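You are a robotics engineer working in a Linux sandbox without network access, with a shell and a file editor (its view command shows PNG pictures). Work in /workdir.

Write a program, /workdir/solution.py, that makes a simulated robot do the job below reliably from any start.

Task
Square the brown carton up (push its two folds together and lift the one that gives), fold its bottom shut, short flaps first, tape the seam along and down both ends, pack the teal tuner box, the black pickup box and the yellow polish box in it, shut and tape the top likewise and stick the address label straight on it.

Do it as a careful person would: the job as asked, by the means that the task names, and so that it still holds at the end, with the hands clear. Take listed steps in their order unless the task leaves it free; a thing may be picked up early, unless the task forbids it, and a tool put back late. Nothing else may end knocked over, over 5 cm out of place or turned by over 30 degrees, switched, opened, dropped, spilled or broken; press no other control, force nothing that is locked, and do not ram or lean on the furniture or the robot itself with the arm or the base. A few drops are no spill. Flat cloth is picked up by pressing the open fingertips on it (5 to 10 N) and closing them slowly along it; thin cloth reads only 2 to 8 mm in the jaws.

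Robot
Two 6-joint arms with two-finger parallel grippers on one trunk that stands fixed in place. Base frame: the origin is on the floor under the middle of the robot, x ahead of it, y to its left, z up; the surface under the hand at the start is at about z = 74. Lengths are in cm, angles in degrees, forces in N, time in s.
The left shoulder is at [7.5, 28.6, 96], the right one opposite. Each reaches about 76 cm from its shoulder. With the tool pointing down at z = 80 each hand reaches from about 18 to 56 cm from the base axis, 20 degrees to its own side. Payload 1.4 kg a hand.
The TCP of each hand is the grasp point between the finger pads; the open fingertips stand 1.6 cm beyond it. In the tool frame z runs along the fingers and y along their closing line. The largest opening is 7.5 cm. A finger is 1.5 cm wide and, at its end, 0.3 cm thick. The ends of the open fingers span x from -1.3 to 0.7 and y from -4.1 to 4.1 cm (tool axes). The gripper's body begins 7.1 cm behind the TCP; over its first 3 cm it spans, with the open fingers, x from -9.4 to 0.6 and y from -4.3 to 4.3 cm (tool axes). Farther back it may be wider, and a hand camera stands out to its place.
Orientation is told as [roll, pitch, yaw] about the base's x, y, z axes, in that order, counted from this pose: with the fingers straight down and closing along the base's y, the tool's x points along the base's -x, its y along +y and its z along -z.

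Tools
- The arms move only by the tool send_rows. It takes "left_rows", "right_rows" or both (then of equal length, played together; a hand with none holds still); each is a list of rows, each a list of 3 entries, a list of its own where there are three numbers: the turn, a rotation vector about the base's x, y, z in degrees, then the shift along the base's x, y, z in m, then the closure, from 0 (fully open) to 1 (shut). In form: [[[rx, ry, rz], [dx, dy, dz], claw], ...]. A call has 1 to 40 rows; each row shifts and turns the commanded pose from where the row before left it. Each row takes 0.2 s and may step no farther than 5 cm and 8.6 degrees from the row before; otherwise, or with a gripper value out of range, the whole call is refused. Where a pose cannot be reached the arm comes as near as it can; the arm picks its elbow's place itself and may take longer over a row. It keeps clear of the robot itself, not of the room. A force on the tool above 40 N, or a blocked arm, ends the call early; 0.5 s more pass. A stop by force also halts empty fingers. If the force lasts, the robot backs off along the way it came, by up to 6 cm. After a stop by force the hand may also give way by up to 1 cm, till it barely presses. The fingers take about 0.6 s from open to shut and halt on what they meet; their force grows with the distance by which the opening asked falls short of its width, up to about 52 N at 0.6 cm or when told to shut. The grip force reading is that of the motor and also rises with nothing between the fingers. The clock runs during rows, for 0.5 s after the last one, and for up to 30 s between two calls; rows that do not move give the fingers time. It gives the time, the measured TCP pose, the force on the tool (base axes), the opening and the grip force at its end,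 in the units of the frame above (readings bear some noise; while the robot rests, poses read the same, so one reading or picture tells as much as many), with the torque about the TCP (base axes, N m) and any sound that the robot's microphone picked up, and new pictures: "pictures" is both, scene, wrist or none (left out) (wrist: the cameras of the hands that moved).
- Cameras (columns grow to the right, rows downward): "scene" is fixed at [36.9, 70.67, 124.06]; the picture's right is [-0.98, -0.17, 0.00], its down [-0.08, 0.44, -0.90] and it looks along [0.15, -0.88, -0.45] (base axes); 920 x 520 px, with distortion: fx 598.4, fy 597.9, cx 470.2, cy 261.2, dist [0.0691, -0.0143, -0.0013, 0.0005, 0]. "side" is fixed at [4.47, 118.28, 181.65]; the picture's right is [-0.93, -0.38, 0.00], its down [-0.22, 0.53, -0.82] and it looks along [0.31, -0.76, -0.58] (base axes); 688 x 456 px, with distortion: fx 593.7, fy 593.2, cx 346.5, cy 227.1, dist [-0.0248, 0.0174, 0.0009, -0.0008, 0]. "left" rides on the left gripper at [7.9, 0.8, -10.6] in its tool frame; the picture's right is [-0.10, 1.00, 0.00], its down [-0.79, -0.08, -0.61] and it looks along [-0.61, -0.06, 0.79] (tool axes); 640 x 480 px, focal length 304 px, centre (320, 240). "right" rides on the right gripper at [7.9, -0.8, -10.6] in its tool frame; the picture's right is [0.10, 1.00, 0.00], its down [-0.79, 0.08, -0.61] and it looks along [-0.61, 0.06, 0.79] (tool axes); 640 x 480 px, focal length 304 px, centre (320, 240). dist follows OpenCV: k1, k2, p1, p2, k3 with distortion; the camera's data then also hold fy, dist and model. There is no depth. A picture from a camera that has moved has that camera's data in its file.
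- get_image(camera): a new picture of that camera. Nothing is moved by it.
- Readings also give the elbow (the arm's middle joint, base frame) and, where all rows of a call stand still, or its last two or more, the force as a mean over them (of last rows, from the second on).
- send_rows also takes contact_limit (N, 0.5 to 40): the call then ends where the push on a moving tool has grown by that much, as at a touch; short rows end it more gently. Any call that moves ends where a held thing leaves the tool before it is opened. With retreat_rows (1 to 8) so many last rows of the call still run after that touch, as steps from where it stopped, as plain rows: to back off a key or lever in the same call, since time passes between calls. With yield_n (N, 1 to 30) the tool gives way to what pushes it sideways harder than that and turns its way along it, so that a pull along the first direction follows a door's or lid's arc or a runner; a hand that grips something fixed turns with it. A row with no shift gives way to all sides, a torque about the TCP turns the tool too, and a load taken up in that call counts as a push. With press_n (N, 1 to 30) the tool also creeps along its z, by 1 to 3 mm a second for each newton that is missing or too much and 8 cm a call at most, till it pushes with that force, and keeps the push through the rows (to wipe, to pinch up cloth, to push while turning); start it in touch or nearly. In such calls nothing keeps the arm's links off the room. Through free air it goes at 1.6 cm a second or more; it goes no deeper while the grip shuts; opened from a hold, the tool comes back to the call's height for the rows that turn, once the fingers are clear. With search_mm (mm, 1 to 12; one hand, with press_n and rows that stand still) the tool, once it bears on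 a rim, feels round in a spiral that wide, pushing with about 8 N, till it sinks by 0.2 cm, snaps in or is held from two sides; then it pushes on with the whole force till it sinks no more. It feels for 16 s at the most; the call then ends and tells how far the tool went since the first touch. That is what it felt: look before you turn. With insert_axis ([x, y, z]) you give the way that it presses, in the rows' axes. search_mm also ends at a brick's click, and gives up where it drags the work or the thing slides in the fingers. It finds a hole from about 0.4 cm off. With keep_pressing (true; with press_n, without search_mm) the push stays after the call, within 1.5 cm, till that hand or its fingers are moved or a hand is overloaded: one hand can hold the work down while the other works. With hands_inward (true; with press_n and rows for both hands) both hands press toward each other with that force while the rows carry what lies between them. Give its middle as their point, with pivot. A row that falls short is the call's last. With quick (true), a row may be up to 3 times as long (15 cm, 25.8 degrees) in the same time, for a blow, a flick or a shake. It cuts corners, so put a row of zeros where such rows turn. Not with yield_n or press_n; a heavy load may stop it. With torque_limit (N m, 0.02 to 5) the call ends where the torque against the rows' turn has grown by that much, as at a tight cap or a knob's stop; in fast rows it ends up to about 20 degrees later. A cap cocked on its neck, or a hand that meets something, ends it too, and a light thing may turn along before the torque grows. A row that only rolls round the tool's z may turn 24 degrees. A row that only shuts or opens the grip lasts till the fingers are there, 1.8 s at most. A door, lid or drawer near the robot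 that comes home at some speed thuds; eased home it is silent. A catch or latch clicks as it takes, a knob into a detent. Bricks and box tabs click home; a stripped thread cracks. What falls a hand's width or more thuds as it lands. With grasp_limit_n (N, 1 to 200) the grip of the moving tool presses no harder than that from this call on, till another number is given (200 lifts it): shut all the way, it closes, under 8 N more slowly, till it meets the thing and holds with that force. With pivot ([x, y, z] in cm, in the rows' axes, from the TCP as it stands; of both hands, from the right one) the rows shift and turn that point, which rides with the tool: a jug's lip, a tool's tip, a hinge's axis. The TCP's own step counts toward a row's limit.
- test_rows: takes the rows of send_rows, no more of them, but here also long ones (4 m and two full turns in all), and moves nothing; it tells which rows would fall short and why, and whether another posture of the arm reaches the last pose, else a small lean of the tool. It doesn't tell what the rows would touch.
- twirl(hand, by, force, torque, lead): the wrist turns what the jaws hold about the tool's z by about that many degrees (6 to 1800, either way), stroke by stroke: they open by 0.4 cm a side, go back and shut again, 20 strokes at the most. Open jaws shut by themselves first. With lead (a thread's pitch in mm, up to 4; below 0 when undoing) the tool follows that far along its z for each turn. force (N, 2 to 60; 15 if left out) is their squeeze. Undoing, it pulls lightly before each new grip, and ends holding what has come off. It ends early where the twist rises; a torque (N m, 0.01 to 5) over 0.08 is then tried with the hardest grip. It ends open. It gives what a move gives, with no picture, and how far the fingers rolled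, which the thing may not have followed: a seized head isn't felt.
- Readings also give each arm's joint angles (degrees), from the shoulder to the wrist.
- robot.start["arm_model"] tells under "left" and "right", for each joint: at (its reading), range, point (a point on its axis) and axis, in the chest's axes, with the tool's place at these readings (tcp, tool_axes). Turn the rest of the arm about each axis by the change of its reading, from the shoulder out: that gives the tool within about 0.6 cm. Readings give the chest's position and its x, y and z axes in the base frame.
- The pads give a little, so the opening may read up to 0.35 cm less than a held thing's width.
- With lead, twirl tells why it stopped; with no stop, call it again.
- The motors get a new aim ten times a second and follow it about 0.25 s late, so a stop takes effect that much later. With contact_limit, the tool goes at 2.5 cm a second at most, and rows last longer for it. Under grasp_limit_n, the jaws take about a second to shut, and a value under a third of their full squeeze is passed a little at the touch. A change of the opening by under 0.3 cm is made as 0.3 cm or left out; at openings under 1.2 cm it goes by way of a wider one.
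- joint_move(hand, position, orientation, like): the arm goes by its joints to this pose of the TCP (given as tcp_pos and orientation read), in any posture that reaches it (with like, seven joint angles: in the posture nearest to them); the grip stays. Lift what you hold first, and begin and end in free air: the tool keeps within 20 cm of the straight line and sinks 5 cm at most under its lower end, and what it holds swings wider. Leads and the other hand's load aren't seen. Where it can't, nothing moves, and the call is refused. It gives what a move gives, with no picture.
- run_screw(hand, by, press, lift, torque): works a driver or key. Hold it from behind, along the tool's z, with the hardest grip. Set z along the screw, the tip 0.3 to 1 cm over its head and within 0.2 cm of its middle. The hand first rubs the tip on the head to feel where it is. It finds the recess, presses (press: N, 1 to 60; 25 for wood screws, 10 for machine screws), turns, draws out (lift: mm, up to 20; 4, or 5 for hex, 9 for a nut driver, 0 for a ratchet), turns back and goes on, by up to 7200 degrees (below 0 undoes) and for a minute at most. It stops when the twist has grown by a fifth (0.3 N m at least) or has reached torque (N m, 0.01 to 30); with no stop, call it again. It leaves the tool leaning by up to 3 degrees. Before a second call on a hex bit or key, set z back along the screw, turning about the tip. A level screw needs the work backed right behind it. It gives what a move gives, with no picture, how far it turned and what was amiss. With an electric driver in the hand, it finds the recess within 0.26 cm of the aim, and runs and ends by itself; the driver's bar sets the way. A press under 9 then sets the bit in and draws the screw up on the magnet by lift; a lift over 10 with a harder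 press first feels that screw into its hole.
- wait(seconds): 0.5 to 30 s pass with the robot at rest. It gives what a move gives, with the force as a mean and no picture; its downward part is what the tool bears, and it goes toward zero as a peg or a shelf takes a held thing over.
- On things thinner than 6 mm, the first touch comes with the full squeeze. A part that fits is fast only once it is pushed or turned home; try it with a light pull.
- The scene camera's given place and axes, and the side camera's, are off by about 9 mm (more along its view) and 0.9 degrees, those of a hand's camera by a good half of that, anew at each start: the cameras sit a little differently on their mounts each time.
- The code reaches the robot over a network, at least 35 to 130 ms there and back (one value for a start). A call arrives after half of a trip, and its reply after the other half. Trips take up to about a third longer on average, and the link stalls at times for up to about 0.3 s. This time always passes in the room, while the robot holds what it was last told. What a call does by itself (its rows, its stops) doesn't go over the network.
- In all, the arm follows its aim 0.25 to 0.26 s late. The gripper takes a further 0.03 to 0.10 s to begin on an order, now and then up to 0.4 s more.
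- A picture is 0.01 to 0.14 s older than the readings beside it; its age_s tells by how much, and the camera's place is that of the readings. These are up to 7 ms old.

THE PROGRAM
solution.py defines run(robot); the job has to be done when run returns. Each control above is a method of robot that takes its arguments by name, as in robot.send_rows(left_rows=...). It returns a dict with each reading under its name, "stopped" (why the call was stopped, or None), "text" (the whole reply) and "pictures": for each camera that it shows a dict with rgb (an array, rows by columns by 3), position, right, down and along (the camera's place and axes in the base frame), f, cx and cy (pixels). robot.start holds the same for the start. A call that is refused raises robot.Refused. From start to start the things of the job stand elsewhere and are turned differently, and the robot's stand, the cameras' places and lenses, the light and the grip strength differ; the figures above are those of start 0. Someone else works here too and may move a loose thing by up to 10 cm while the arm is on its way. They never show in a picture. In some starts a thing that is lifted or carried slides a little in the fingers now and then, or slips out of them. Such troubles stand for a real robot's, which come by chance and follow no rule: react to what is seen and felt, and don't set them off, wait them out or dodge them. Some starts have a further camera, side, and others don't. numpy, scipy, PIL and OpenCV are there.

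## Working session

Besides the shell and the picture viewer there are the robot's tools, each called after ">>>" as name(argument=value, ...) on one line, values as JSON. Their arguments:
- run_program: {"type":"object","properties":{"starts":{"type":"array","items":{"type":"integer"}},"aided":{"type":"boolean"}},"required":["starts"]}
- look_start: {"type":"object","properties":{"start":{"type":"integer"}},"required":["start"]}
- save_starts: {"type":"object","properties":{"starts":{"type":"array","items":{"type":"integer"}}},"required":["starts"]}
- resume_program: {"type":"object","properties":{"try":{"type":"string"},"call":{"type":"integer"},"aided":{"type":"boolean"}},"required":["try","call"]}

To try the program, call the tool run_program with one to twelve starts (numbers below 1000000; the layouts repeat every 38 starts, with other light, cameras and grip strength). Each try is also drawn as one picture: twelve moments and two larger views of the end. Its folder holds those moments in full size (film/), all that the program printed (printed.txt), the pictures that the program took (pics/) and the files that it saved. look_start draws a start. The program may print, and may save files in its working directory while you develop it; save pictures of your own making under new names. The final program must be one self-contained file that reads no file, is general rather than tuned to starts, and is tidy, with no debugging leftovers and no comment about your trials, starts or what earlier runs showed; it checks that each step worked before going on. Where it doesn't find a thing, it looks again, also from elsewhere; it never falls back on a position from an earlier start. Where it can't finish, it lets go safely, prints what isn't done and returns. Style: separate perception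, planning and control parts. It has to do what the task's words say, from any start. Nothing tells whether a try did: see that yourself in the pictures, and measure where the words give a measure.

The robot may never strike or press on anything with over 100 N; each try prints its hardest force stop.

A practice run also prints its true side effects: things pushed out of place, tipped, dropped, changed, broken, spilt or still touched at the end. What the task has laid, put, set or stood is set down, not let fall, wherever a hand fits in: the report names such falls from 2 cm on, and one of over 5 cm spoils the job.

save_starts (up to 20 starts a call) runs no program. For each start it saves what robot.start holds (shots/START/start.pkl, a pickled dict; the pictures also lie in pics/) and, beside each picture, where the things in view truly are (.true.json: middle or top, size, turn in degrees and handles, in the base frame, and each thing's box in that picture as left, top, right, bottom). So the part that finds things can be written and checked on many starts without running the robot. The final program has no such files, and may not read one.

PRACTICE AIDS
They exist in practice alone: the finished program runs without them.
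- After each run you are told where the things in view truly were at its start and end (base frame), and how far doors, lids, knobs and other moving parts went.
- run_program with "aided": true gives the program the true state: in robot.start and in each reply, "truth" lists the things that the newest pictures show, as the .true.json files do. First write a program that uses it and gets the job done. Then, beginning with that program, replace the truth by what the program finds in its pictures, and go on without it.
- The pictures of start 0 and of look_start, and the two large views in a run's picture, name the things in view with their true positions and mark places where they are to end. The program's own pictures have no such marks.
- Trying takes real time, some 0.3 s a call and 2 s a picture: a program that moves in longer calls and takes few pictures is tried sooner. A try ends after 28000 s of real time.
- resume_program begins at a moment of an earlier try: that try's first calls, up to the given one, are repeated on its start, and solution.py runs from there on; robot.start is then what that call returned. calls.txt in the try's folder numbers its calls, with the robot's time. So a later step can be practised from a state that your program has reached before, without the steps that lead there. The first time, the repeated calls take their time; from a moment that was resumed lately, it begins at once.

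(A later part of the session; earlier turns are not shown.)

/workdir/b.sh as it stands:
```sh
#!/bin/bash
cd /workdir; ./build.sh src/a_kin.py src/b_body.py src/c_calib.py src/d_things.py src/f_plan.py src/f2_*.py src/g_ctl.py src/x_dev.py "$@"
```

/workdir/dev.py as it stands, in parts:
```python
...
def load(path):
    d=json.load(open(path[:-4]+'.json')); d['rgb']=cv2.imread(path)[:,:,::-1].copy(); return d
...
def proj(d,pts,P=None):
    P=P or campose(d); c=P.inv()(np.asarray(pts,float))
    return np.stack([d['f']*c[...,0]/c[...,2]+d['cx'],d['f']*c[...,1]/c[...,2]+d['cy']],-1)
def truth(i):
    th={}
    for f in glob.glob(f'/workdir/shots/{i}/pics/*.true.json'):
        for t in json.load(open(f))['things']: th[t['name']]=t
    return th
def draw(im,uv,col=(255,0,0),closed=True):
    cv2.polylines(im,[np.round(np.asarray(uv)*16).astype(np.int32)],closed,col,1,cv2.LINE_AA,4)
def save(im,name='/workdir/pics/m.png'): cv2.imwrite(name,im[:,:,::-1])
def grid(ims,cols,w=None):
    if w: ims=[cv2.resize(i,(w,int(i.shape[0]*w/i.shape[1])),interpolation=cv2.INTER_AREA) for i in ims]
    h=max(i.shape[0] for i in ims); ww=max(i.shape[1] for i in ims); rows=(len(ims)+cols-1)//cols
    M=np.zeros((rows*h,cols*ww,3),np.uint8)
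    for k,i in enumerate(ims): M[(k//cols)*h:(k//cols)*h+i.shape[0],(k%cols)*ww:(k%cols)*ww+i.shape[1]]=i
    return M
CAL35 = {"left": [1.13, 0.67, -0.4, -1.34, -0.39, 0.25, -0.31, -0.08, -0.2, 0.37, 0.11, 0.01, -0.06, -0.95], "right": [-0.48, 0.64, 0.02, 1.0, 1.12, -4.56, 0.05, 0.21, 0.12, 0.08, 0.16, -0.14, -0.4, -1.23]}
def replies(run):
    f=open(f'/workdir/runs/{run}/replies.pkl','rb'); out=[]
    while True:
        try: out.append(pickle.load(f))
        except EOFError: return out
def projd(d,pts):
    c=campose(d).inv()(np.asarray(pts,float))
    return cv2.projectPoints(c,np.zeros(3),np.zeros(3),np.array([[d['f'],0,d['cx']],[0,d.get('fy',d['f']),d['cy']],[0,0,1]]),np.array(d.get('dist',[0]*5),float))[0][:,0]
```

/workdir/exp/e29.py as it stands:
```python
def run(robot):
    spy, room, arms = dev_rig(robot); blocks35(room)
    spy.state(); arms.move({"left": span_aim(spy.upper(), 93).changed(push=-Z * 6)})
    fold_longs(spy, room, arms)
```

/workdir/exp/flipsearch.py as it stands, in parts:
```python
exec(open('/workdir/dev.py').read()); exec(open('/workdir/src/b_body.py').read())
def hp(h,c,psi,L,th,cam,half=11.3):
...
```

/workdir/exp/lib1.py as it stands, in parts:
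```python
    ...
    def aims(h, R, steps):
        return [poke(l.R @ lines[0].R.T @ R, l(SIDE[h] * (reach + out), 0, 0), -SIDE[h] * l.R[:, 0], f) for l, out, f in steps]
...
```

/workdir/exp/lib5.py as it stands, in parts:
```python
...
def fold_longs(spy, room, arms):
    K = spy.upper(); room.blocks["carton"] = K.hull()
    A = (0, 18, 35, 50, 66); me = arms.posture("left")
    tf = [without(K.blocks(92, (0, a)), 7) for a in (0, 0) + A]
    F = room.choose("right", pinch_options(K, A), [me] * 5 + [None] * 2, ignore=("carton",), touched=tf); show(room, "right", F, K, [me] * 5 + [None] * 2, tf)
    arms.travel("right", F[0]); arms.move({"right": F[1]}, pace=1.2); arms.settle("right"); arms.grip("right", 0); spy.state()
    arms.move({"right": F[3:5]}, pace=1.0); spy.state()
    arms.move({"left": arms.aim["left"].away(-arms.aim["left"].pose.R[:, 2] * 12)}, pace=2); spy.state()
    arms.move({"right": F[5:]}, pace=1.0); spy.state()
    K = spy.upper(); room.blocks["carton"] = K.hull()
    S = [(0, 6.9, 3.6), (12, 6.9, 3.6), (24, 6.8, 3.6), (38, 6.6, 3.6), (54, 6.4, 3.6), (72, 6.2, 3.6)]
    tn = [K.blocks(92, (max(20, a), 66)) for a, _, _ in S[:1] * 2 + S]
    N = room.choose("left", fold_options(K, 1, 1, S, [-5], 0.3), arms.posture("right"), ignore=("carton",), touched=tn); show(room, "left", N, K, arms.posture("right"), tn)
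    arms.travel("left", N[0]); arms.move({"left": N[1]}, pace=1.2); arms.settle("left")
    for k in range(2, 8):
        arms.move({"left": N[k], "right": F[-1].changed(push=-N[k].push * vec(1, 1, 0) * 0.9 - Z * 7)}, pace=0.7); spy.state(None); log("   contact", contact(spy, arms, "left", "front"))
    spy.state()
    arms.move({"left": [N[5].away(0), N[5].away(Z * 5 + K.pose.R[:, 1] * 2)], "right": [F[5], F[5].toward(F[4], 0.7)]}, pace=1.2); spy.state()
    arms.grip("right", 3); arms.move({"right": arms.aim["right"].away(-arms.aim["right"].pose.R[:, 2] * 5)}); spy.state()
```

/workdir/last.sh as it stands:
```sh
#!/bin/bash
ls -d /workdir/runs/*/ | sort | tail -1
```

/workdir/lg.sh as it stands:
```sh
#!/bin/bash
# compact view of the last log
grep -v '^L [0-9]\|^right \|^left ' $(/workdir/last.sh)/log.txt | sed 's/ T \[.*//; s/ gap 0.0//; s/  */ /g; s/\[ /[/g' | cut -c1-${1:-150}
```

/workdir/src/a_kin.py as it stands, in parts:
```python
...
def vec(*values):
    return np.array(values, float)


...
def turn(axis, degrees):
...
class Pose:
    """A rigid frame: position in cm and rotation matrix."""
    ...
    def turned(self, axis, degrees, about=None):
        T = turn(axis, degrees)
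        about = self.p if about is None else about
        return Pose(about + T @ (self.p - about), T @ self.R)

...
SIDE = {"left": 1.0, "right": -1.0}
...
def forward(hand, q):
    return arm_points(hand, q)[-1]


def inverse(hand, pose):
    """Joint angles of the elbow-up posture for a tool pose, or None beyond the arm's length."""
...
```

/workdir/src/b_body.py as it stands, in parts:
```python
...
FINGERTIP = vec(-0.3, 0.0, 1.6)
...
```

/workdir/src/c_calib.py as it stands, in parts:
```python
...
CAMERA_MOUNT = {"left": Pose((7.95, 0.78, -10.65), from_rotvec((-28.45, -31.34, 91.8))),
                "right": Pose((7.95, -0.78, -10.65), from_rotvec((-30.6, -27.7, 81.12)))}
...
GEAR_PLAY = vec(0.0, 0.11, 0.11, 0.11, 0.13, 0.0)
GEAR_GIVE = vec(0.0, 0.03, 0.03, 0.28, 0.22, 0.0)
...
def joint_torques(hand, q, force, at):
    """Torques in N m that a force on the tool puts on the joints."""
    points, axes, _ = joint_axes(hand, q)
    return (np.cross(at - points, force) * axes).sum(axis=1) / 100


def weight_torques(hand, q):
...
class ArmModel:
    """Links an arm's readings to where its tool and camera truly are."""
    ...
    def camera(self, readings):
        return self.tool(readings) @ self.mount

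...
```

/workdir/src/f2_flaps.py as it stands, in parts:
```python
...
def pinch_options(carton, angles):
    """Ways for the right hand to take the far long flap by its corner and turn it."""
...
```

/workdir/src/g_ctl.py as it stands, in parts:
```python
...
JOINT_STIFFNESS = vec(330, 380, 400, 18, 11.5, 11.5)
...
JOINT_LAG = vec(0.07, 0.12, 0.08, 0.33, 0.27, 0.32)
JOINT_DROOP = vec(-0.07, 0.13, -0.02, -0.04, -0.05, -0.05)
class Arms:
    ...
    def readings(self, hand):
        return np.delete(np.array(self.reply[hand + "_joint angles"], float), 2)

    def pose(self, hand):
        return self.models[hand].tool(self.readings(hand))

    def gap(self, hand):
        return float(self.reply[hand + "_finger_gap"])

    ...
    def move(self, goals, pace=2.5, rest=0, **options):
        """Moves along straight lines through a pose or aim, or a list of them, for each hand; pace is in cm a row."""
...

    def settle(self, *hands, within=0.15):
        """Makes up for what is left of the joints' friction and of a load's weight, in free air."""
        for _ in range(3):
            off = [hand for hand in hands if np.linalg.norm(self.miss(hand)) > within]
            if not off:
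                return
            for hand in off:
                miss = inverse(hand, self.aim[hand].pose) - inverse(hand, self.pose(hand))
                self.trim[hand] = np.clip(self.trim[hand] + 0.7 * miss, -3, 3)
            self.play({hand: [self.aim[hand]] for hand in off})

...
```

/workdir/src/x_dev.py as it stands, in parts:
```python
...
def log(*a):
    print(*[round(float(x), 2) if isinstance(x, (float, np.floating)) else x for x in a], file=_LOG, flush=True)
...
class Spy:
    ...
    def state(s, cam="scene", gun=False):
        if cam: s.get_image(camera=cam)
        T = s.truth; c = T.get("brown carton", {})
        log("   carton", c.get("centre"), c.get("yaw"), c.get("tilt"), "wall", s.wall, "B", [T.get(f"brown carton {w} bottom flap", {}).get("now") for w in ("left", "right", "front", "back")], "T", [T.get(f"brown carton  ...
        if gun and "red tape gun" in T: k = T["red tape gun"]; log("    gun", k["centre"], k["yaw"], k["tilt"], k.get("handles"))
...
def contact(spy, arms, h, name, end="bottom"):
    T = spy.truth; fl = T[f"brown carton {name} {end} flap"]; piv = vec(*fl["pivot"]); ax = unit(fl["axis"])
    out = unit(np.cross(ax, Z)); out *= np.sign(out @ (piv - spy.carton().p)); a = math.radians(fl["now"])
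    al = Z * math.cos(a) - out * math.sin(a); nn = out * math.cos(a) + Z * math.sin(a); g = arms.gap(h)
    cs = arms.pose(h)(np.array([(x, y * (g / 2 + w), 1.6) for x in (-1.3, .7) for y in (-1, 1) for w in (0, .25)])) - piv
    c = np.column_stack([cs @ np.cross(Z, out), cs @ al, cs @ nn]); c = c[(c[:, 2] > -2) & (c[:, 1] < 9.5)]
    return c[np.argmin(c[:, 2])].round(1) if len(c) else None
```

```bash
cd /workdir; grep -n "def joint_torques" -A14 src/c_calib.py; grep -n "class ArmModel" -A42 src/c_calib.py
```

```text
24:def joint_torques(hand, q, force, at):
25-    """Torques in N m that a force on the tool puts on the joints."""
26-    points, axes, _ = joint_axes(hand, q)
27-    return (np.cross(at - points, force) * axes).sum(axis=1) / 100
28-
29-
30-def weight_torques(hand, q):
31-    points, axes, tool = joint_axes(hand, q)
32-    masses = ((2, 1.4, (points[1] + points[2]) / 2), (3, 1.0, (points[2] + points[3]) / 2), (3, 0.45, points[3]),
33-              (4, 0.4, points[4]), (6, 0.7, tool(-3.5, 0, -9)))
34-    torques = np.zeros(6)
35-    for joints, mass, at in masses:
36-        lever = at - points[:joints]
37-        torques[:joints] += 0.0981 * mass * (lever[:, 0] * axes[:joints, 1] - lever[:, 1] * axes[:joints, 0])
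38-    return torques
41:class ArmModel:
42-    """Links an arm's readings to where its tool and camera truly are."""
43-
44-    SPREAD = vec(1.0, 1.0, 1.0, 1.0, 1.0, 3.0, 0.35, 0.35, 0.35, 0.4, 0.4, 0.4, 0.4, 0.8)
45-
46-    def __init__(self, hand, errors=None):
47-        self.hand = hand
48-        self.errors = np.zeros(14) if errors is None else np.array(errors, float)
49-        nominal = CAMERA_MOUNT[hand]
50-        self.mount = Pose(nominal.p + self.errors[6:9], from_rotvec(self.errors[9:12]) @ nominal.R)
51-        self.lean = Pose().turned(X, self.errors[12], arm_base(hand)).turned(Y, self.errors[13], arm_base(hand))
52-
53-    def joint_errors(self, q):
54-        torques = weight_torques(self.hand, q)
55-        return self.errors[:6] + GEAR_PLAY * np.tanh(torques / 0.05) + GEAR_GIVE * torques
56-
57-    def tool(self, readings):
58-        return self.lean @ forward(self.hand, readings + self.joint_errors(readings))
59-
60-    def camera(self, readings):
61-        return self.tool(readings) @ self.mount
62-
63-    def readings(self, pose):
64-        q = inverse(self.hand, self.lean.inv() @ pose)
65-        return None if q is None else q - self.joint_errors(q)
66-
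67-
68-class View:
69-    """One picture of a hand camera with the joint readings at which it was taken."""
70-
71-    def __init__(self, hand, picture, readings, model):
72-        self.hand = hand
73-        self.rgb = np.ascontiguousarray(picture["rgb"], np.uint8)
74-        self.f, self.centre = float(picture["f"]), vec(picture["cx"] - 0.5, picture["cy"] - 0.5)
75-        self.readings = readings
76-        self.pose = model.camera(readings)
77-        outline = GRIPPER_OUTLINE if hand == "left" else GRIPPER_OUTLINE * (-1, 1) + (640, 0)
78-        self.free = cv2.fillPoly(np.ones(self.rgb.shape[:2], np.uint8), [outline.astype(np.int32)], 0)
79-
80-    def project(self, points):
81-        local = self.pose.inv()(points)
82-        return self.centre + self.f * local[..., :2] / np.maximum(local[..., 2:], 0.5)
83-
```

```bash
cd /workdir; python3 - <<'EOF'
s=open('/workdir/src/g_ctl.py').read()
s=s.replace('''    def settle(self''','''    def strain(self, hand):
        return inverse(hand, self.command[hand]) - self.readings(hand) - self.trim[hand] - self.lag[hand] + JOINT_DROOP

    def felt(self, hand):
        """The force with which the tool pushes, from how far the joints give way."""
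        q = self.readings(hand)
        give = [np.degrees(joint_torques(hand, q, axis, forward(hand, q)(self.aim[hand].point)) / JOINT_STIFFNESS) for axis in (X, Y, Z)]
        return np.linalg.lstsq((np.array(give) / JOINT_LAG).T, self.strain(hand) / JOINT_LAG, rcond=None)[0]

    def settle(self''')
open('/workdir/src/g_ctl.py','w').write(s)
s=open('/workdir/exp/lib5.py').read()
s=s.replace('''    arms.move({"right": F[3:5]}, pace=1.0); spy.state()
''','''    for a in (5, 10, 15, 20, 27, 35):
        g = [aims for pen, aims in pinch_options(K, (a, a + 1)) if aims[2].pose.gap(Pose(aims[2].pose.p, turn(K.pose.R[:, 0], -a) @ F[2].pose.R))[1] < 1][0]
        arms.move({"right": g[2]}, pace=1.0); spy.state(None)
        dq = np.radians(inverse("right", g[3].pose) - inverse("right", g[2].pose)) / math.radians(1)
        log("   torque", 100 * dq @ (np.radians(arms.strain("right")) * JOINT_STIFFNESS), "L", K.pose.R.T @ arms.felt("left"))
''')
s=s.replace("S = [(0, 6.9, 3.6), (12, 6.9, 3.6), (24, 6.8, 3.6), (38, 6.6, 3.6), (54, 6.4, 3.6), (72, 6.2, 3.6)]","S = [(0, 6.9, 4.5), (12, 7.0, 4.5), (24, 7.1, 4.5), (38, 7.1, 4.5), (54, 6.9, 4.5), (72, 6.5, 4.5)]")
s=s.replace("[-5], 0.3)","[-3], 0.0)").replace('log("   contact", contact(spy, arms, "left", "front"))','log("   contact", contact(spy, arms, "left", "front"), "L", K.pose.R.T @ arms.felt("left"), "R", K.pose.R.T @ arms.felt("right"))')
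open('/workdir/exp/lib5.py','w').write(s)
EOF
./b.sh exp/lib5.py exp/e29.py; python3 mock.py runs/050_start35 20 && grep "ease\|torque" /tmp/mock/log.txt
```

```text
mock ok; robot time 39 cpu 2
right ease 1.94 z [ 0.98  0.   -0.17] [ 0.98 -0.16 -0.07] x [-0.17  0.   -0.98] at [-9.4  -2.14  7.78]
   torque -58.83 L [ 0.9  -0.89 -3.03]
   torque -47.85 L [ 0.9  -0.89 -3.03]
   torque -35.73 L [ 0.9  -0.89 -3.03]
   torque -42.46 L [ 0.9  -0.89 -3.03]
   torque -42.49 L [ 0.9  -0.89 -3.03]
   torque -41.35 L [ 0.9  -0.89 -3.03]
left ease 3.53 z [-0.   -0.41 -0.91] [-0.   -0.41 -0.91] x [-1. -0.  0.] at [-3.    2.04  7.27]
```

```bash
cd /workdir; python3 - <<'EOF'
s=open('/workdir/exp/lib5.py').read()
s=s.replace('''"L", K.pose.R.T @ arms.felt("left"))
''','''"L", K.pose.R.T @ arms.felt("left"), "R", K.pose.R.T @ arms.felt("right"), "t6", 100 * math.radians(arms.strain("right")[5]) * 11.5)
''',1)
open('/workdir/exp/lib5.py','w').write(s)
EOF
./b.sh exp/lib5.py exp/e29.py; python3 mock.py runs/050_start35 20
```

```text
mock ok; robot time 39 cpu 1
```

>>> resume_program(try="runs/050_start35", call=98, aided=true)

```text
start 35: the program ran to its end; ended at 164 s after 35 calls; force stops 0; side effects: none; picture: runs/053_start35/film.png
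truly, at the start (base frame, cm): brown carton middle [46.5, 5.5, 74.2], turned -90.0 degrees; teal tuner box middle [42.6, -37.8, 76.0], turned 83.0 degrees; brown carton inside top [42.0, 5.5, 82.3], turned -90.0 degrees; black pickup box middle [34.5, -32.0, 75.7], turned -90.0 degrees; yellow polish box middle [48.4, -27.3, 75.7], turned 3.0 degrees; address label middle [63.5, -33.0, 81.5], turned -90.0 degrees; brown carton front bottom flap middle [37.4, 5.5, 74.2], turned to 0.0 degrees (shut 90.0, open 0.0); brown carton left bottom flap middle [37.8, 8.5, 74.8], turned to 0.0 degrees (shut 90.0, open 0.0); brown carton back bottom flap middle [37.4, -10.5, 75.1], turned to 0.0 degrees (shut 90.0, open 0.0); brown carton left wall middle [46.5, 8.5, 74.8], turned to 2.0 degrees (shut 90.0, open 0.0); brown carton back wall middle [46.5, -10.5, 75.1], turned to 178.0 degrees (shut 90.0, open 0.0); brown carton back top flap middle [55.6, -10.5, 75.1], turned to 0.0 degrees (shut 90.0, open 0.0); brown carton left top flap middle [55.2, 8.5, 74.8], turned to 0.0 degrees (shut 90.0, open 0.0); brown carton front top flap middle [55.6, 5.5, 74.2], turned to 0.0 degrees (shut 90.0, open 0.0); red tape gun middle [48.9, 27.2, 76.9], turned 5.0 degrees; label feeder middle [66.1, -33.0, 77.7], turned -90.0 degrees
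truly, at the end (base frame, cm): brown carton middle [36.7, 7.1, 87.1], turned -141.0 degrees; teal tuner box middle [42.6, -37.8, 76.0], turned 83.0 degrees; black pickup box middle [34.5, -32.0, 75.7], turned -90.0 degrees; yellow polish box middle [48.5, -28.6, 75.7], turned -1.0 degrees; address label middle [63.5, -33.0, 81.5], turned -90.0 degrees; brown carton right bottom flap middle [36.3, -3.8, 92.1], turned to 86.4 degrees (shut 90.0, open 0.0); brown carton front bottom flap middle [37.9, 5.7, 95.8], turned to 26.6 degrees (shut 90.0, open 0.0); brown carton right wall middle [33.1, -6.3, 87.1], turned to 89.4 degrees (shut 90.0, open 0.0); brown carton back bottom flap middle [45.4, -3.8, 95.5], turned to 36.6 degrees (shut 90.0, open 0.0); brown carton left bottom flap middle [47.3, 5.2, 92.2], turned to 85.1 degrees (shut 90.0, open 0.0); brown carton back wall middle [46.9, -5.7, 87.1], turned to 90.6 degrees (shut 90.0, open 0.0); brown carton right top flap middle [33.1, -6.3, 78.4], turned to -0.0 degrees (shut 90.0, open 0.0); brown carton left wall middle [50.5, 7.8, 87.1], turned to 89.4 degrees (shut 90.0, open 0.0); brown carton back top flap middle [46.8, -5.6, 78.0], turned to 1.3 degrees (shut 90.0, open 0.0); brown carton front top flap middle [36.7, 7.1, 78.0], turned to 0.3 degrees (shut 90.0, open 0.0); brown carton left top flap middle [50.4, 7.7, 78.4], turned to 1.2 degrees (shut 90.0, open 0.0)
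truly, parts that move: brown carton front bottom flap turns from 90 (shut) to 0 (open) degrees: 0 at the start, -1.5 to 57.4 on the way, 26.6 at the end; brown carton left bottom flap turns from 90 (shut) to 0 (open) degrees: 0 at the start, 0 to 93.5 on the way, 85.1 at the end; brown carton back bottom flap turns from 90 (shut) to 0 (open) degrees: 0 at the start, -1.5 to 66.8 on the way, 36.6 at the end; brown carton left wall turns from 90 (shut) to 0 (open) degrees: 2 at the start, 2 to 89.4 on the way, 89.4 at the end; brown carton back wall turns from 90 (shut) to 0 (open) degrees: 178 at the start, 90.6 to 178 on the way, 90.6 at the end; brown carton back top flap turns from 90 (shut) to 0 (open) degrees: 0 at the start, -0.2 to 1.4 on the way, 1.3 at the end; brown carton left top flap turns from 90 (shut) to 0 (open) degrees: 0 at the start, 0 to 1.2 on the way, 1.2 at the end; brown carton front top flap turns from 90 (shut) to 0 (open) degrees: 0 at the start, -0.2 to 1.7 on the way, 0.3 at the end
```

```bash
cd /workdir; ./lg.sh | grep -v 'margin\|^#' | tail -34
```

```text
 carton [37.3, 7.0, 87.1] -141.0 90 wall 87.6 B [92.4, 92.3, -1.5, -1.5]
 carton [37.1, 7.1, 87.1] -141.0 90 wall 88.4 B [92.9, 92.8, -1.4, -0.2]
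 carton [37.1, 7.1, 87.1] -141.0 90 wall 88.3 B [93.0, 92.9, -1.4, 4.2]
 torque 146.28 L [-0.11 -0.28 -5.05] R [-3.3 0.48 0.49] t6 -6.24
 carton [37.1, 7.2, 87.1] -141.0 90 wall 88.3 B [93.3, 93.0, -1.4, 8.6]
 torque 173.18 L [-0.09 -0.51 -5.23] R [-2.61 0.45 0.54] t6 -14.94
 carton [37.1, 7.2, 87.1] -141.0 90 wall 88.2 B [93.3, 93.0, -1.4, 13.2]
 torque 239.98 L [-0.01 -0.46 -5.19] R [-0.18 0.43 -0.36] t6 -21.93
 carton [37.0, 7.2, 87.1] -141.0 90 wall 88.4 B [93.3, 93.0, -1.4, 18.2]
 torque 135.61 L [-0.09 -0.51 -5.23] R [-14.79 1.7 3.89] t6 -21.45
 carton [37.0, 7.2, 87.2] -141.0 90 wall 88.6 B [93.5, 93.0, -1.4, 25.4]
 torque 136.87 L [0.06 -0.61 -5.28] R [-19.58 3.33 4.87] t6 -19.44
 carton [37.0, 7.3, 87.1] -141.0 90 wall 88.6 B [93.5, 93.2, -1.4, 32.7]
 torque 200.6 L [0.02 -0.77 -5.38] R [-26.65 4.59 6.64] t6 -28.02
 carton [36.9, 7.3, 87.2] -141.0 90 wall 88.6 B [83.3, 87.2, -1.4, 32.7]
 carton [36.9, 7.3, 87.2] -141.0 90 wall 88.7 B [87.6, 88.8, -1.4, 64.8]
 carton [37.0, 7.3, 87.2] -141.0 90 wall 88.6 B [87.7, 88.8, -1.4, 65.6]
 contact [4.2 7. 0.2] L [0.33 0.64 2.12] R [-17.95 5.3 -4.06]
 carton [36.8, 7.4, 87.1] -141.0 90 wall 88.6 B [87.7, 88.9, 9.6, 66.5]
 contact [4.2 7.3 -0.7] L [0.71 -3.68 2.09] R [-9.67 7.21 -6.56]
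 carton [36.9, 7.3, 87.1] -141.0 90 wall 88.6 B [87.7, 88.9, 17.5, 66.8]
 contact [2.2 7.3 -0.6] L [-0.09 -5.88 -3.86] R [-11.75 7.23 -5.79]
 carton [36.9, 7.3, 87.1] -141.0 90 wall 88.5 B [87.7, 88.9, 32.2, 66.7]
 contact [2.2 7.3 -0.6] L [0.22 -4.12 -3.73] R [-13.5 6.81 -5.04]
 carton [36.9, 7.3, 87.1] -141.0 90 wall 88.6 B [88.2, 88.9, 49.8, 66.7]
 contact [2.1 7.5 -0.4] L [-0.3 -2.6 -6.31] R [-13.49 5.92 -5.28]
 carton [37.0, 7.2, 87.1] -141.0 90 wall 88.5 B [88.6, 88.9, 57.4, 66.7]
 contact [2.3 7.4 -0.6] L [-2.28 -6.84 -20. ] R [-13.2 4.9 -5.97]
 carton [37.0, 7.2, 87.1] -141.0 90 wall 88.5 B [88.6, 88.9, 57.4, 66.7]
 carton [36.7, 7.1, 87.1] -141.0 90 wall 89.3 B [85.4, 86.9, 26.6, 39.6]
 carton [36.7, 7.1, 87.1] -141.0 90 wall 89.4 B [85.1, 86.4, 26.6, 36.6]
```

```bash
cd /workdir; sed -n 1,23p src/c_calib.py; cat > /tmp/p4.py <<'EOF'
exec(open('/workdir/dev.py').read())
R=turn(Z,40)
for n,r,t in replies('053_start35'):
    if n<20: continue
    q=np.delete(np.array(r['left_joint angles']),2); 
    F=R@vec(0,-5,-2); T=forward('left',q)
    w=weight_torques('left',q); e=joint_torques('left',q,F,T(FINGERTIP))
    err=lambda t:GEAR_PLAY*np.tanh(t/0.05)+GEAR_GIVE*t
    print(n,w,e,R.T@(forward('left',q+err(w-e))(FINGERTIP)-forward('left',q+err(w))(FINGERTIP)))
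EOF
python3 /tmp/p4.py | tail -8
```

```text
# ---------------------------------------------------------------- perception: the arms' own errors

CAMERA_MOUNT = {"left": Pose((7.95, 0.78, -10.65), from_rotvec((-28.45, -31.34, 91.8))),
                "right": Pose((7.95, -0.78, -10.65), from_rotvec((-30.6, -27.7, 81.12)))}
GRIPPER_OUTLINE = np.array([(228, 180), (252, 215), (250, 372), (290, 372), (294, 326), (372, 322), (364, 186),
                            (396, 170), (456, 246), (528, 304), (558, 360), (512, 480), (118, 480), (115, 404),
                            (60, 345), (158, 272)])
GEAR_PLAY = vec(0.0, 0.11, 0.11, 0.11, 0.13, 0.0)
GEAR_GIVE = vec(0.0, 0.03, 0.03, 0.28, 0.22, 0.0)


def joint_axes(hand, q):
    """A point on each joint's axis, the axes and the tool pose."""
    s = SIDE[hand]
    shoulder, elbow, wrist, centre, tool = arm_points(hand, q)
    heading = turn(Z, -s * q[0])
    swing = heading @ turn(Y, q[1] + q[2] + q[3])[:, 0]
    points = np.array([arm_base(hand), shoulder, elbow, wrist, centre, centre])
    return points, np.array([-s * Z, heading[:, 1], heading[:, 1], heading[:, 1], -s * swing, -s * tool.R[:, 2]]), tool


25 [ 0.    7.    5.56  0.49  0.12 -0.03] [ 0.33  0.96 -0.37 -0.94 -0.04  0.15] [-0.03  0.11 -0.03]
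26 [ 0.    7.4   5.55  0.48  0.12 -0.02] [ 0.33  0.97 -0.37 -0.95 -0.04  0.16] [-0.03  0.11 -0.03]
27 [ 0.    7.86  5.56  0.49  0.12 -0.02] [ 0.33  0.96 -0.4  -0.95 -0.02  0.15] [-0.03  0.11 -0.03]
28 [ 0.    8.29  5.58  0.5   0.11 -0.03] [ 0.33  0.93 -0.44 -0.94 -0.02  0.15] [-0.03  0.11 -0.03]
29 [ 0.    8.43  5.58  0.51  0.12 -0.03] [ 0.32  0.89 -0.48 -0.93 -0.    0.15] [-0.03  0.11 -0.03]
31 [ 0.    7.33  5.42  0.47  0.12 -0.02] [ 0.33  1.14 -0.2  -0.96 -0.04  0.16] [-0.03  0.11 -0.02]
33 [ 0.    7.33  5.42  0.47  0.12 -0.02] [ 0.33  1.14 -0.2  -0.96 -0.04  0.16] [-0.03  0.11 -0.02]
34 [ 0.    7.33  5.42  0.48  0.12 -0.02] [ 0.33  1.15 -0.2  -0.96 -0.04  0.16] [-0.03  0.11 -0.02]
```

```bash
cd /workdir; cat > /tmp/p5.py <<'EOF'
exec(open('/workdir/dev.py').read())
CAL12 = {"left": [0.52, 0.5, 0.04, 0.37, 0.71, -0.5, -0.35, 0.35, 0.0, 0.25, 0.07, -0.1, 0.05, -0.98], "right": [0.12, 0.06, -0.27, 1.07, 0.31, -2.25, -0.09, 0.11, -0.53, 0.63, 0.44, -0.07, -0.31, -0.49]}
ims=[]
for i,C in ((35,CAL35),(12,CAL12)):
    for h in SIDE:
        d=load(f'/workdir/shots/{i}/pics/000_{h}.png'); m=ArmModel(h,C[h]); S=3
        im=cv2.resize((255*(d['rgb']/255.)**0.6).astype(np.uint8)[160:280,190:450],None,fx=S,fy=S,interpolation=cv2.INTER_CUBIC)
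        for M,col in ((m.mount,(255,0,0)),(CAMERA_MOUNT[h],(0,0,255))):
            for s in (-1,1):
                pts=[(0.7,s*3.75,-2),(0.7,s*3.75,1.6),(-1.3,s*3.75,1.6),(-1.3,s*4,1.6),(.7,s*4,1.6),(0.7,s*3.75,1.6)]
                uv=proj(d,pts,M); draw(im,(uv-(190,160))*S-0.5,col,False)
        ims.append(im)
save(grid(ims,2),'/tmp/m.png')
EOF
python3 /tmp/p5.py
```

```text
(no output)
```

View /tmp/m.png

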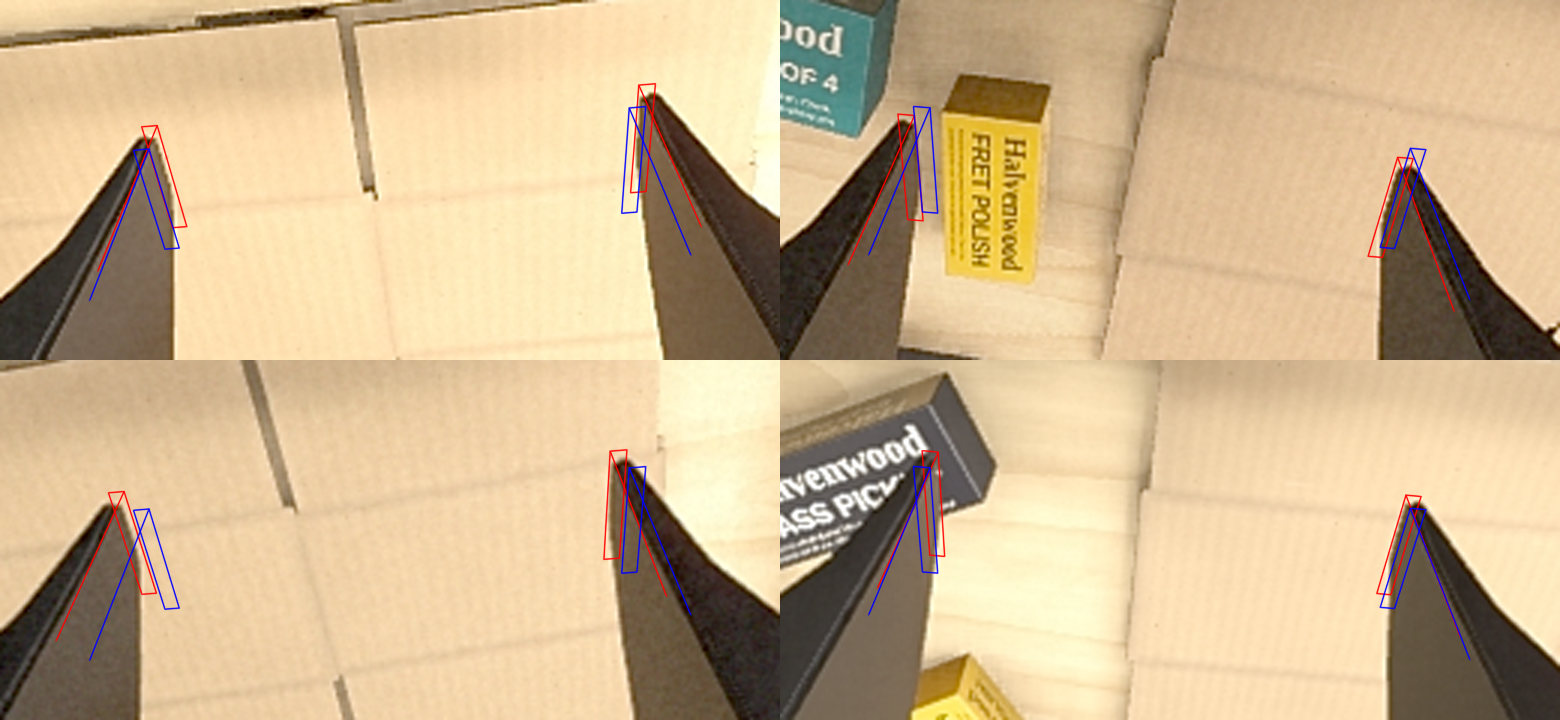

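```bash
cd /workdir; cat > /tmp/p6.py <<'EOF'
exec(open('/workdir/dev.py').read())
st=pickle.load(open('/workdir/shots/35/start.pkl','rb')); T=truth(35); ims=[]
for h in SIDE:
    d=load(f'/workdir/shots/35/pics/000_{h}.png'); m=ArmModel(h,CAL35[h]); S=2
    P=m.camera(np.delete(np.array(st[h+'_joint angles']),2))
    im=cv2.resize(d['rgb'][:300,:480] if h=='right' else d['rgb'][:300,:480],None,fx=S,fy=S,interpolation=cv2.INTER_CUBIC)
    for off,col in ((Pose(),(255,0,0)),(Pose().turned(Z,-1.1,vec(6,0,0)),(0,0,255))):
      for n in ("teal tuner box","black pickup box","yellow polish box","brown carton"):
        t=T[n]; B=off@Pose(t['centre'],turn(Z,t['yaw'])); s=np.array(t['size'])/2
        if n=="brown carton": pts=B([(-11.3,-13.2,.5),(27,-13.2,.9),(27,13.2,.9),(-11.3,13.2,.5)])
        else: pts=B([(-s[0],-s[1],s[2]),(s[0],-s[1],s[2]),(s[0],s[1],s[2]),(-s[0],s[1],s[2])])
        draw(im,proj(d,pts,P)*S-0.5,col)
    ims.append(im)
save(grid(ims,2),'/tmp/m.png')
EOF
python3 /tmp/p6.py
```

```text
(no output)
```

View /tmp/m.png

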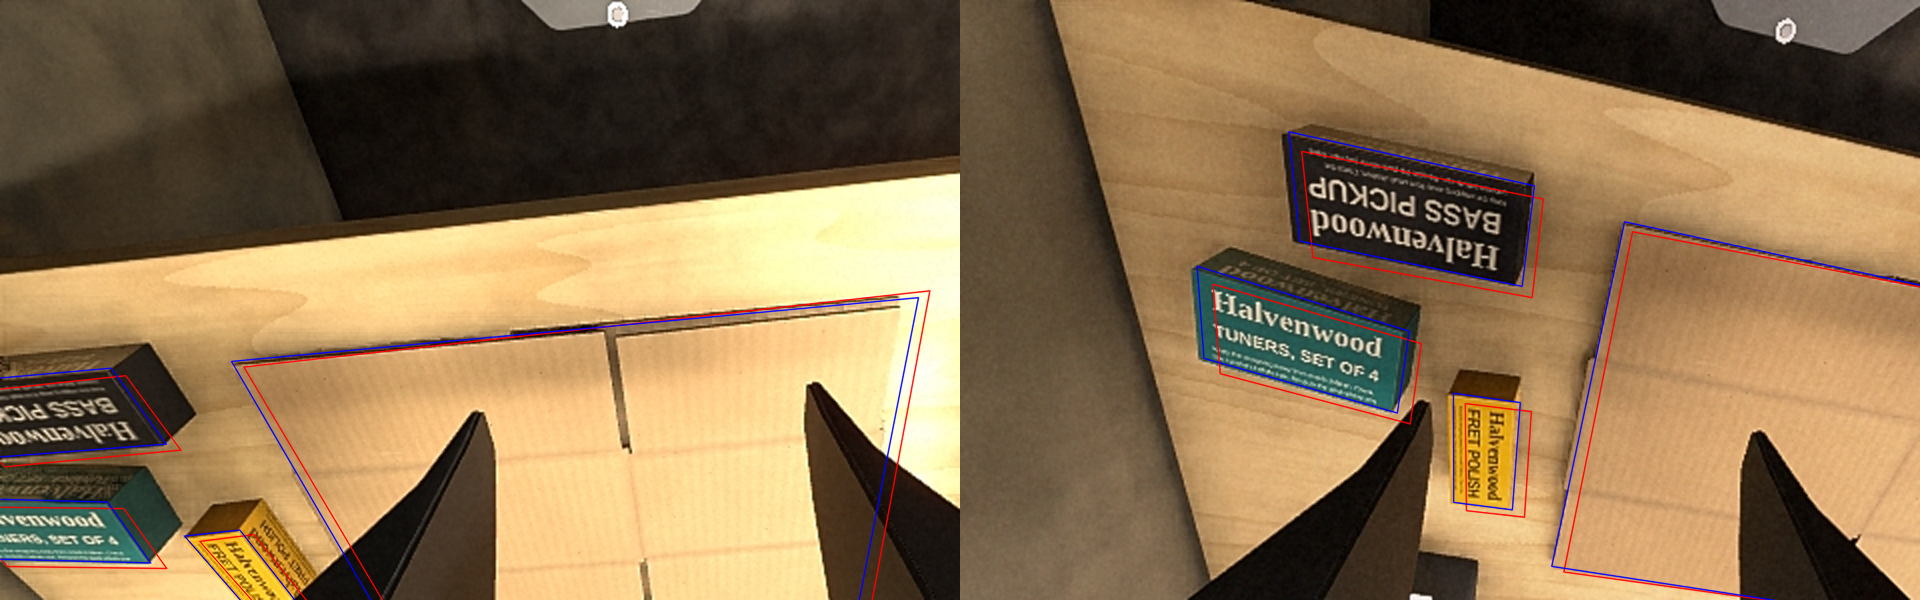

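```bash
cd /workdir; cat /tmp/t2.py; cat exp/lib4.py | head -60
```

```text
exec(open('/workdir/dev.py').read())
ROLLER=vec(14.15,-5.05,0)
GUN=np.array([(3.7+3.3*math.cos(a),0.9+3.3*math.sin(a),z,2.1) for a in np.arange(8)*math.pi/4 for z in(-1,1)]+[(x,-1.7,0,1.8) for x in (-14,-11.5,-9,-6.5,-4)]+[(x,y,z,1.4) for x,y in((14.15,-5.05),(12.9,-2.6),(10.5,-4)) for z in(-1.6,1.6)])
def grasp(flip,al,xg):
    z=vec(math.sin(math.radians(al)),0,-math.cos(math.radians(al)))
    return Pose((xg,-1.7,0),tool_axes(z, X if flip else -X))
def gun_at(p,e,h):
    a=math.radians(h); hd=e*math.cos(a)+Z*math.sin(a); zg=np.cross(Z,e); R=np.column_stack([-hd,np.cross(zg,-hd),zg])
    return Pose(p-R@ROLLER,R)
def path(c,psi,top,h0=88):
    e=turn(Z,psi)@X; c=vec(*c,top); L=12.5
    return [gun_at(c-e*(L+2)-Z*6,e,h0),gun_at(c-e*L+Z*1.2,e,h0),gun_at(c-e*6+Z*1.2,e,85),gun_at(c+e*L+Z*1.2,e,36),gun_at(c+e*L-Z*6,e,36),gun_at(c+e*L-Z*6,e,62)]
room=Room(); room.blocks["wall"] = Block(Pose((50, -56, 100)), (200, 20, 200))
G=grasp(1,10,-6); load=np.column_stack([G.inv()(GUN[:,:3]),GUN[:,3]])

for cx in (33,39,45):
 for cy in (-3,3):
  for psi in (30,36,42,48):
   row=[]
   for top in (92.4,84.5):
    pp=path((cx,cy),psi,top); m=min(joint_margin('left',P@G) for P in pp)
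    if m<0: row.append(round(m)); continue
    L=[Posture('left',inverse('left',P@G),2,load) for P in pp[:3]]
    K=Pose((cx,cy,top),turn(Z,psi)); blk=[Block(K@Pose((0,0,-5.3)),(22.7,16.7,10.6))]
    best=(-9,)
    for de in (50,65,80,95):
      for xh in (0,3,6):
       for rho in (-30,-15,0,15,30):
        R=K.R@turn(Z,de)@turn(X,rho)@turn(Y,4)@tool_axes(X-Z,X+Z)
        P=Pose(K(xh,2,0)-R@vec(-1.3,0,1.6),R)
        mm=min(joint_margin('right',P),joint_margin('right',P.shifted(Z*2)))
        if mm<6: continue
        me=Posture('right',inverse('right',P),0)
        e=min(mm/4,min(ball_gap(me.bulk,l.bulk) for l in L))
        if e>best[0]: best=(round(e,1),de,xh,rho,round(mm))
    row.append(best)
    row.append(round(m))
   print(cx,cy,psi,row)

TIP_CORNERS = np.array([(x, y, 1.6) for x in (-1.3, 0.7) for y in (-0.25, 0.25)])
def rolling(K, axis, side, angles, axes, r, along=0.0, corners=TIP_CORNERS, force=1.0):
    """aims that fold a flap without the tip slipping"""
    aims = []; flap = K.flap(axis, side, angles[0]); axes = np.broadcast_to(axes, (len(angles), 3, 3))
    corner = corners[np.argmin(corners @ axes[0].T @ flap.R[:, 2])]; spot = vec(along, r, CARD / 2)
    prev = None
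    for a, R in zip(angles, axes):
        if prev is not None:
            for s in np.linspace(0, 1, 9)[1:]:
                flap = K.flap(axis, side, prev[0] + (a - prev[0]) * s); Rs = Pose((0, 0, 0), prev[1]).toward(Pose((0, 0, 0), R), s).R
                new = corners[np.argmin(corners @ Rs.T @ flap.R[:, 2])]
                spot = spot + (flap.R.T @ Rs @ (new - corner)) * (1, 1, 0); corner = new
        prev = a, R
        aims.append(Aim(Pose(flap(spot) - R @ corner, R), -flap.R[:, 2] * force * (22, 30)[axis] / spot[1] * min(1.0, a / 55), corner))
    return aims
def before(aims, K, axis, side, d=2.0):
    return [Aim(aims[0].pose.shifted(K.pose.R[:, axis] * side * d), point=aims[0].point)] + aims
def span_axes(K, tilt):
    ey = K.pose.R[:, 1]
    return tool_axes(-Z * math.cos(math.radians(tilt)) - ey * math.sin(math.radians(tilt)), ey)
def fold_shorts(spy, room, arms, K):
    angles = (0, 15, 30, 45, 60, 75, 90, 100)
    Y0, G = 1.0, 4.0
    pad = np.array([(0.7, G / 2, 1.6)])
    L = before(rolling(K, 0, 1, angles[:-1] + (90,), [span_axes(K, t) for t in np.linspace(34, 28, 8)], 6.3, Y0, pad), K, 0, 1, 1.8)
    Lp = [post("left", a, G) for a in L]
    for a, aim in zip((0,) + angles, L): log("L", a, "margin", joint_margin("left", aim.pose), room.clearance(post("left", aim, G), None, ("carton",), K.blocks(a, 0)))
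    ex, ey = K.pose.R[:, 0], K.pose.R[:, 1]
    opts = []
    GR = 2.6
    for lean in (10, 16, 24):
        for cam in (1, -1):
            for tilt in (-30, -20, -10, 0, 10, 20, 30):
                Rs = [turn(ey, -lean - 0.36 * a) @ turn(ex, tilt) @ tool_axes(-Z, cam * ey) for a in angles]
                side = -np.sign(Rs[0][:, 1] @ ex)
                pads = np.array([(x, side * GR / 2, 1.6) for x in (-1.3, 0.7)])
                low = pads[np.argmin(pads @ Rs[0][2])][None]
                opts.append((lean / 16 + abs(tilt) / 60, before(rolling(K, 0, -1, angles, Rs, 6.3, -Y0, low), K, 0, -1, 1.0)))
    Rr = room.choose("right", opts, GR, Lp, ignore=("carton",), touched=[K.blocks(a, 0)[4:] for a in (0,) + angles])
    log("R", to_rpy(Rr[0].pose.R), K.pose.R.T @ Rr[0].pose.R[:, 2], K.pose.R.T @ Rr[0].pose.R[:, 0], [round(joint_margin("right", a.pose)) for a in Rr], [round(room.ease("right", a.pose, GR, o, None, ("carton",), K.blocks(b, 0)), 1) for a, o, b in zip(Rr, Lp, (0,) + angles)])
    arms.travel("left", L[0].pose.shifted(Z * 4.5), 1 - G / 7.5); arms.travel("right", Rr[0].pose.shifted(Z * 4), 1 - GR / 7.5)
    arms.move({"left": L[0], "right": Rr[0]}); arms.settle("left", "right")
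    for k in range(1, 9):
        arms.move({"left": L[k], "right": Rr[k]}, pace=1.0); spy.state(None); log("   contacts", contact(spy, arms, "left", "left"), contact(spy, arms, "right", "right"))
        if spy.wall < 65: return
    arms.move({"left": L[7:4:-1] + [Aim(L[4].pose.shifted(Z * 0.5))]}, pace=1.2); spy.state()
    K = spy.upper(); room.blocks["carton"] = K.hull()
    arms.move({"left": spanning(K, 38, 24, 3.4, 7.3, 0, 0)}, claws={"left": OPEN}, rest=2); arms.settle("left")
    arms.move({"left": [spanning(K, 53, 23, 3.4, 7.3, 0, 0.1), spanning(K, 70, 22, 3.4, 7.3, 0, 0.4), spanning(K, 93, 22, 3.4, 7.42)]}, pace=1.0); spy.state()
    hold = Aim(arms.aim["left"].pose, -Z * 6, vec(0.7, 0, 1.6))
    arms.move({"left": hold, "right": [Aim(Rr[7].pose), Aim(Rr[5].pose), Aim(Rr[3].pose)]}, pace=1.5); spy.state(); spy.state("left")
    log("L tips in K", spy.upper().pose.inv()(arms.pose("left")([(0.7, 3.75, 1.6), (0.7, -3.75, 1.6)])).round(2).tolist())
```

```bash
cd /workdir; python3 - <<'EOF'
exec(open('/workdir/dev.py').read())
print(truth(35)['red tape gun']); print(truth(35)['address label']); print(truth(35)['label feeder'])
a=load('/workdir/shots/35/pics/000_scene.png')['rgb']; 
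import glob
ims=[]
for i in (35,3,7,11):
    d=load(f'/workdir/shots/{i}/pics/000_scene.png'); g=truth(i)['red tape gun']; uv=projd(d,np.array([g['centre']],float))[0].astype(int)
    x0=max(0,uv[0]-150); y0=max(0,min(uv[1]-90,520-180)); ims.append(cv2.resize(d['rgb'][y0:y0+180,x0:x0+300],None,fx=2.5,fy=2.5,interpolation=cv2.INTER_CUBIC))
save(grid(ims,2),'/tmp/m.png')
EOF
```

```text
{'name': 'red tape gun', 'centre': [48.9, 27.2, 76.9], 'size': [30.7, 12.5, 5.8], 'yaw': 5.0, 'tilt': 0, 'foot_top_z': [74.0, 79.8], 'handles': [[39.7, 24.7, 76.9]], 'box': [484, 150, 582, 314]}
{'name': 'address label', 'centre': [63.5, -33.0, 81.5], 'size': [7.6, 11.4, 0.0], 'yaw': -90.0, 'tilt': 0, 'foot_top_z': [81.4, 81.6], 'box': [82, 353, 123, 389]}
{'name': 'label feeder', 'centre': [66.1, -33.0, 77.7], 'size': [12.0, 11.8, 7.5], 'yaw': -90.0, 'tilt': 0, 'foot_top_z': [74.0, 81.5], 'box': [83, 326, 129, 395]}Traceback (most recent call last):
  File "<stdin>", line 7, in <module>
KeyError: 'red tape gun'
```

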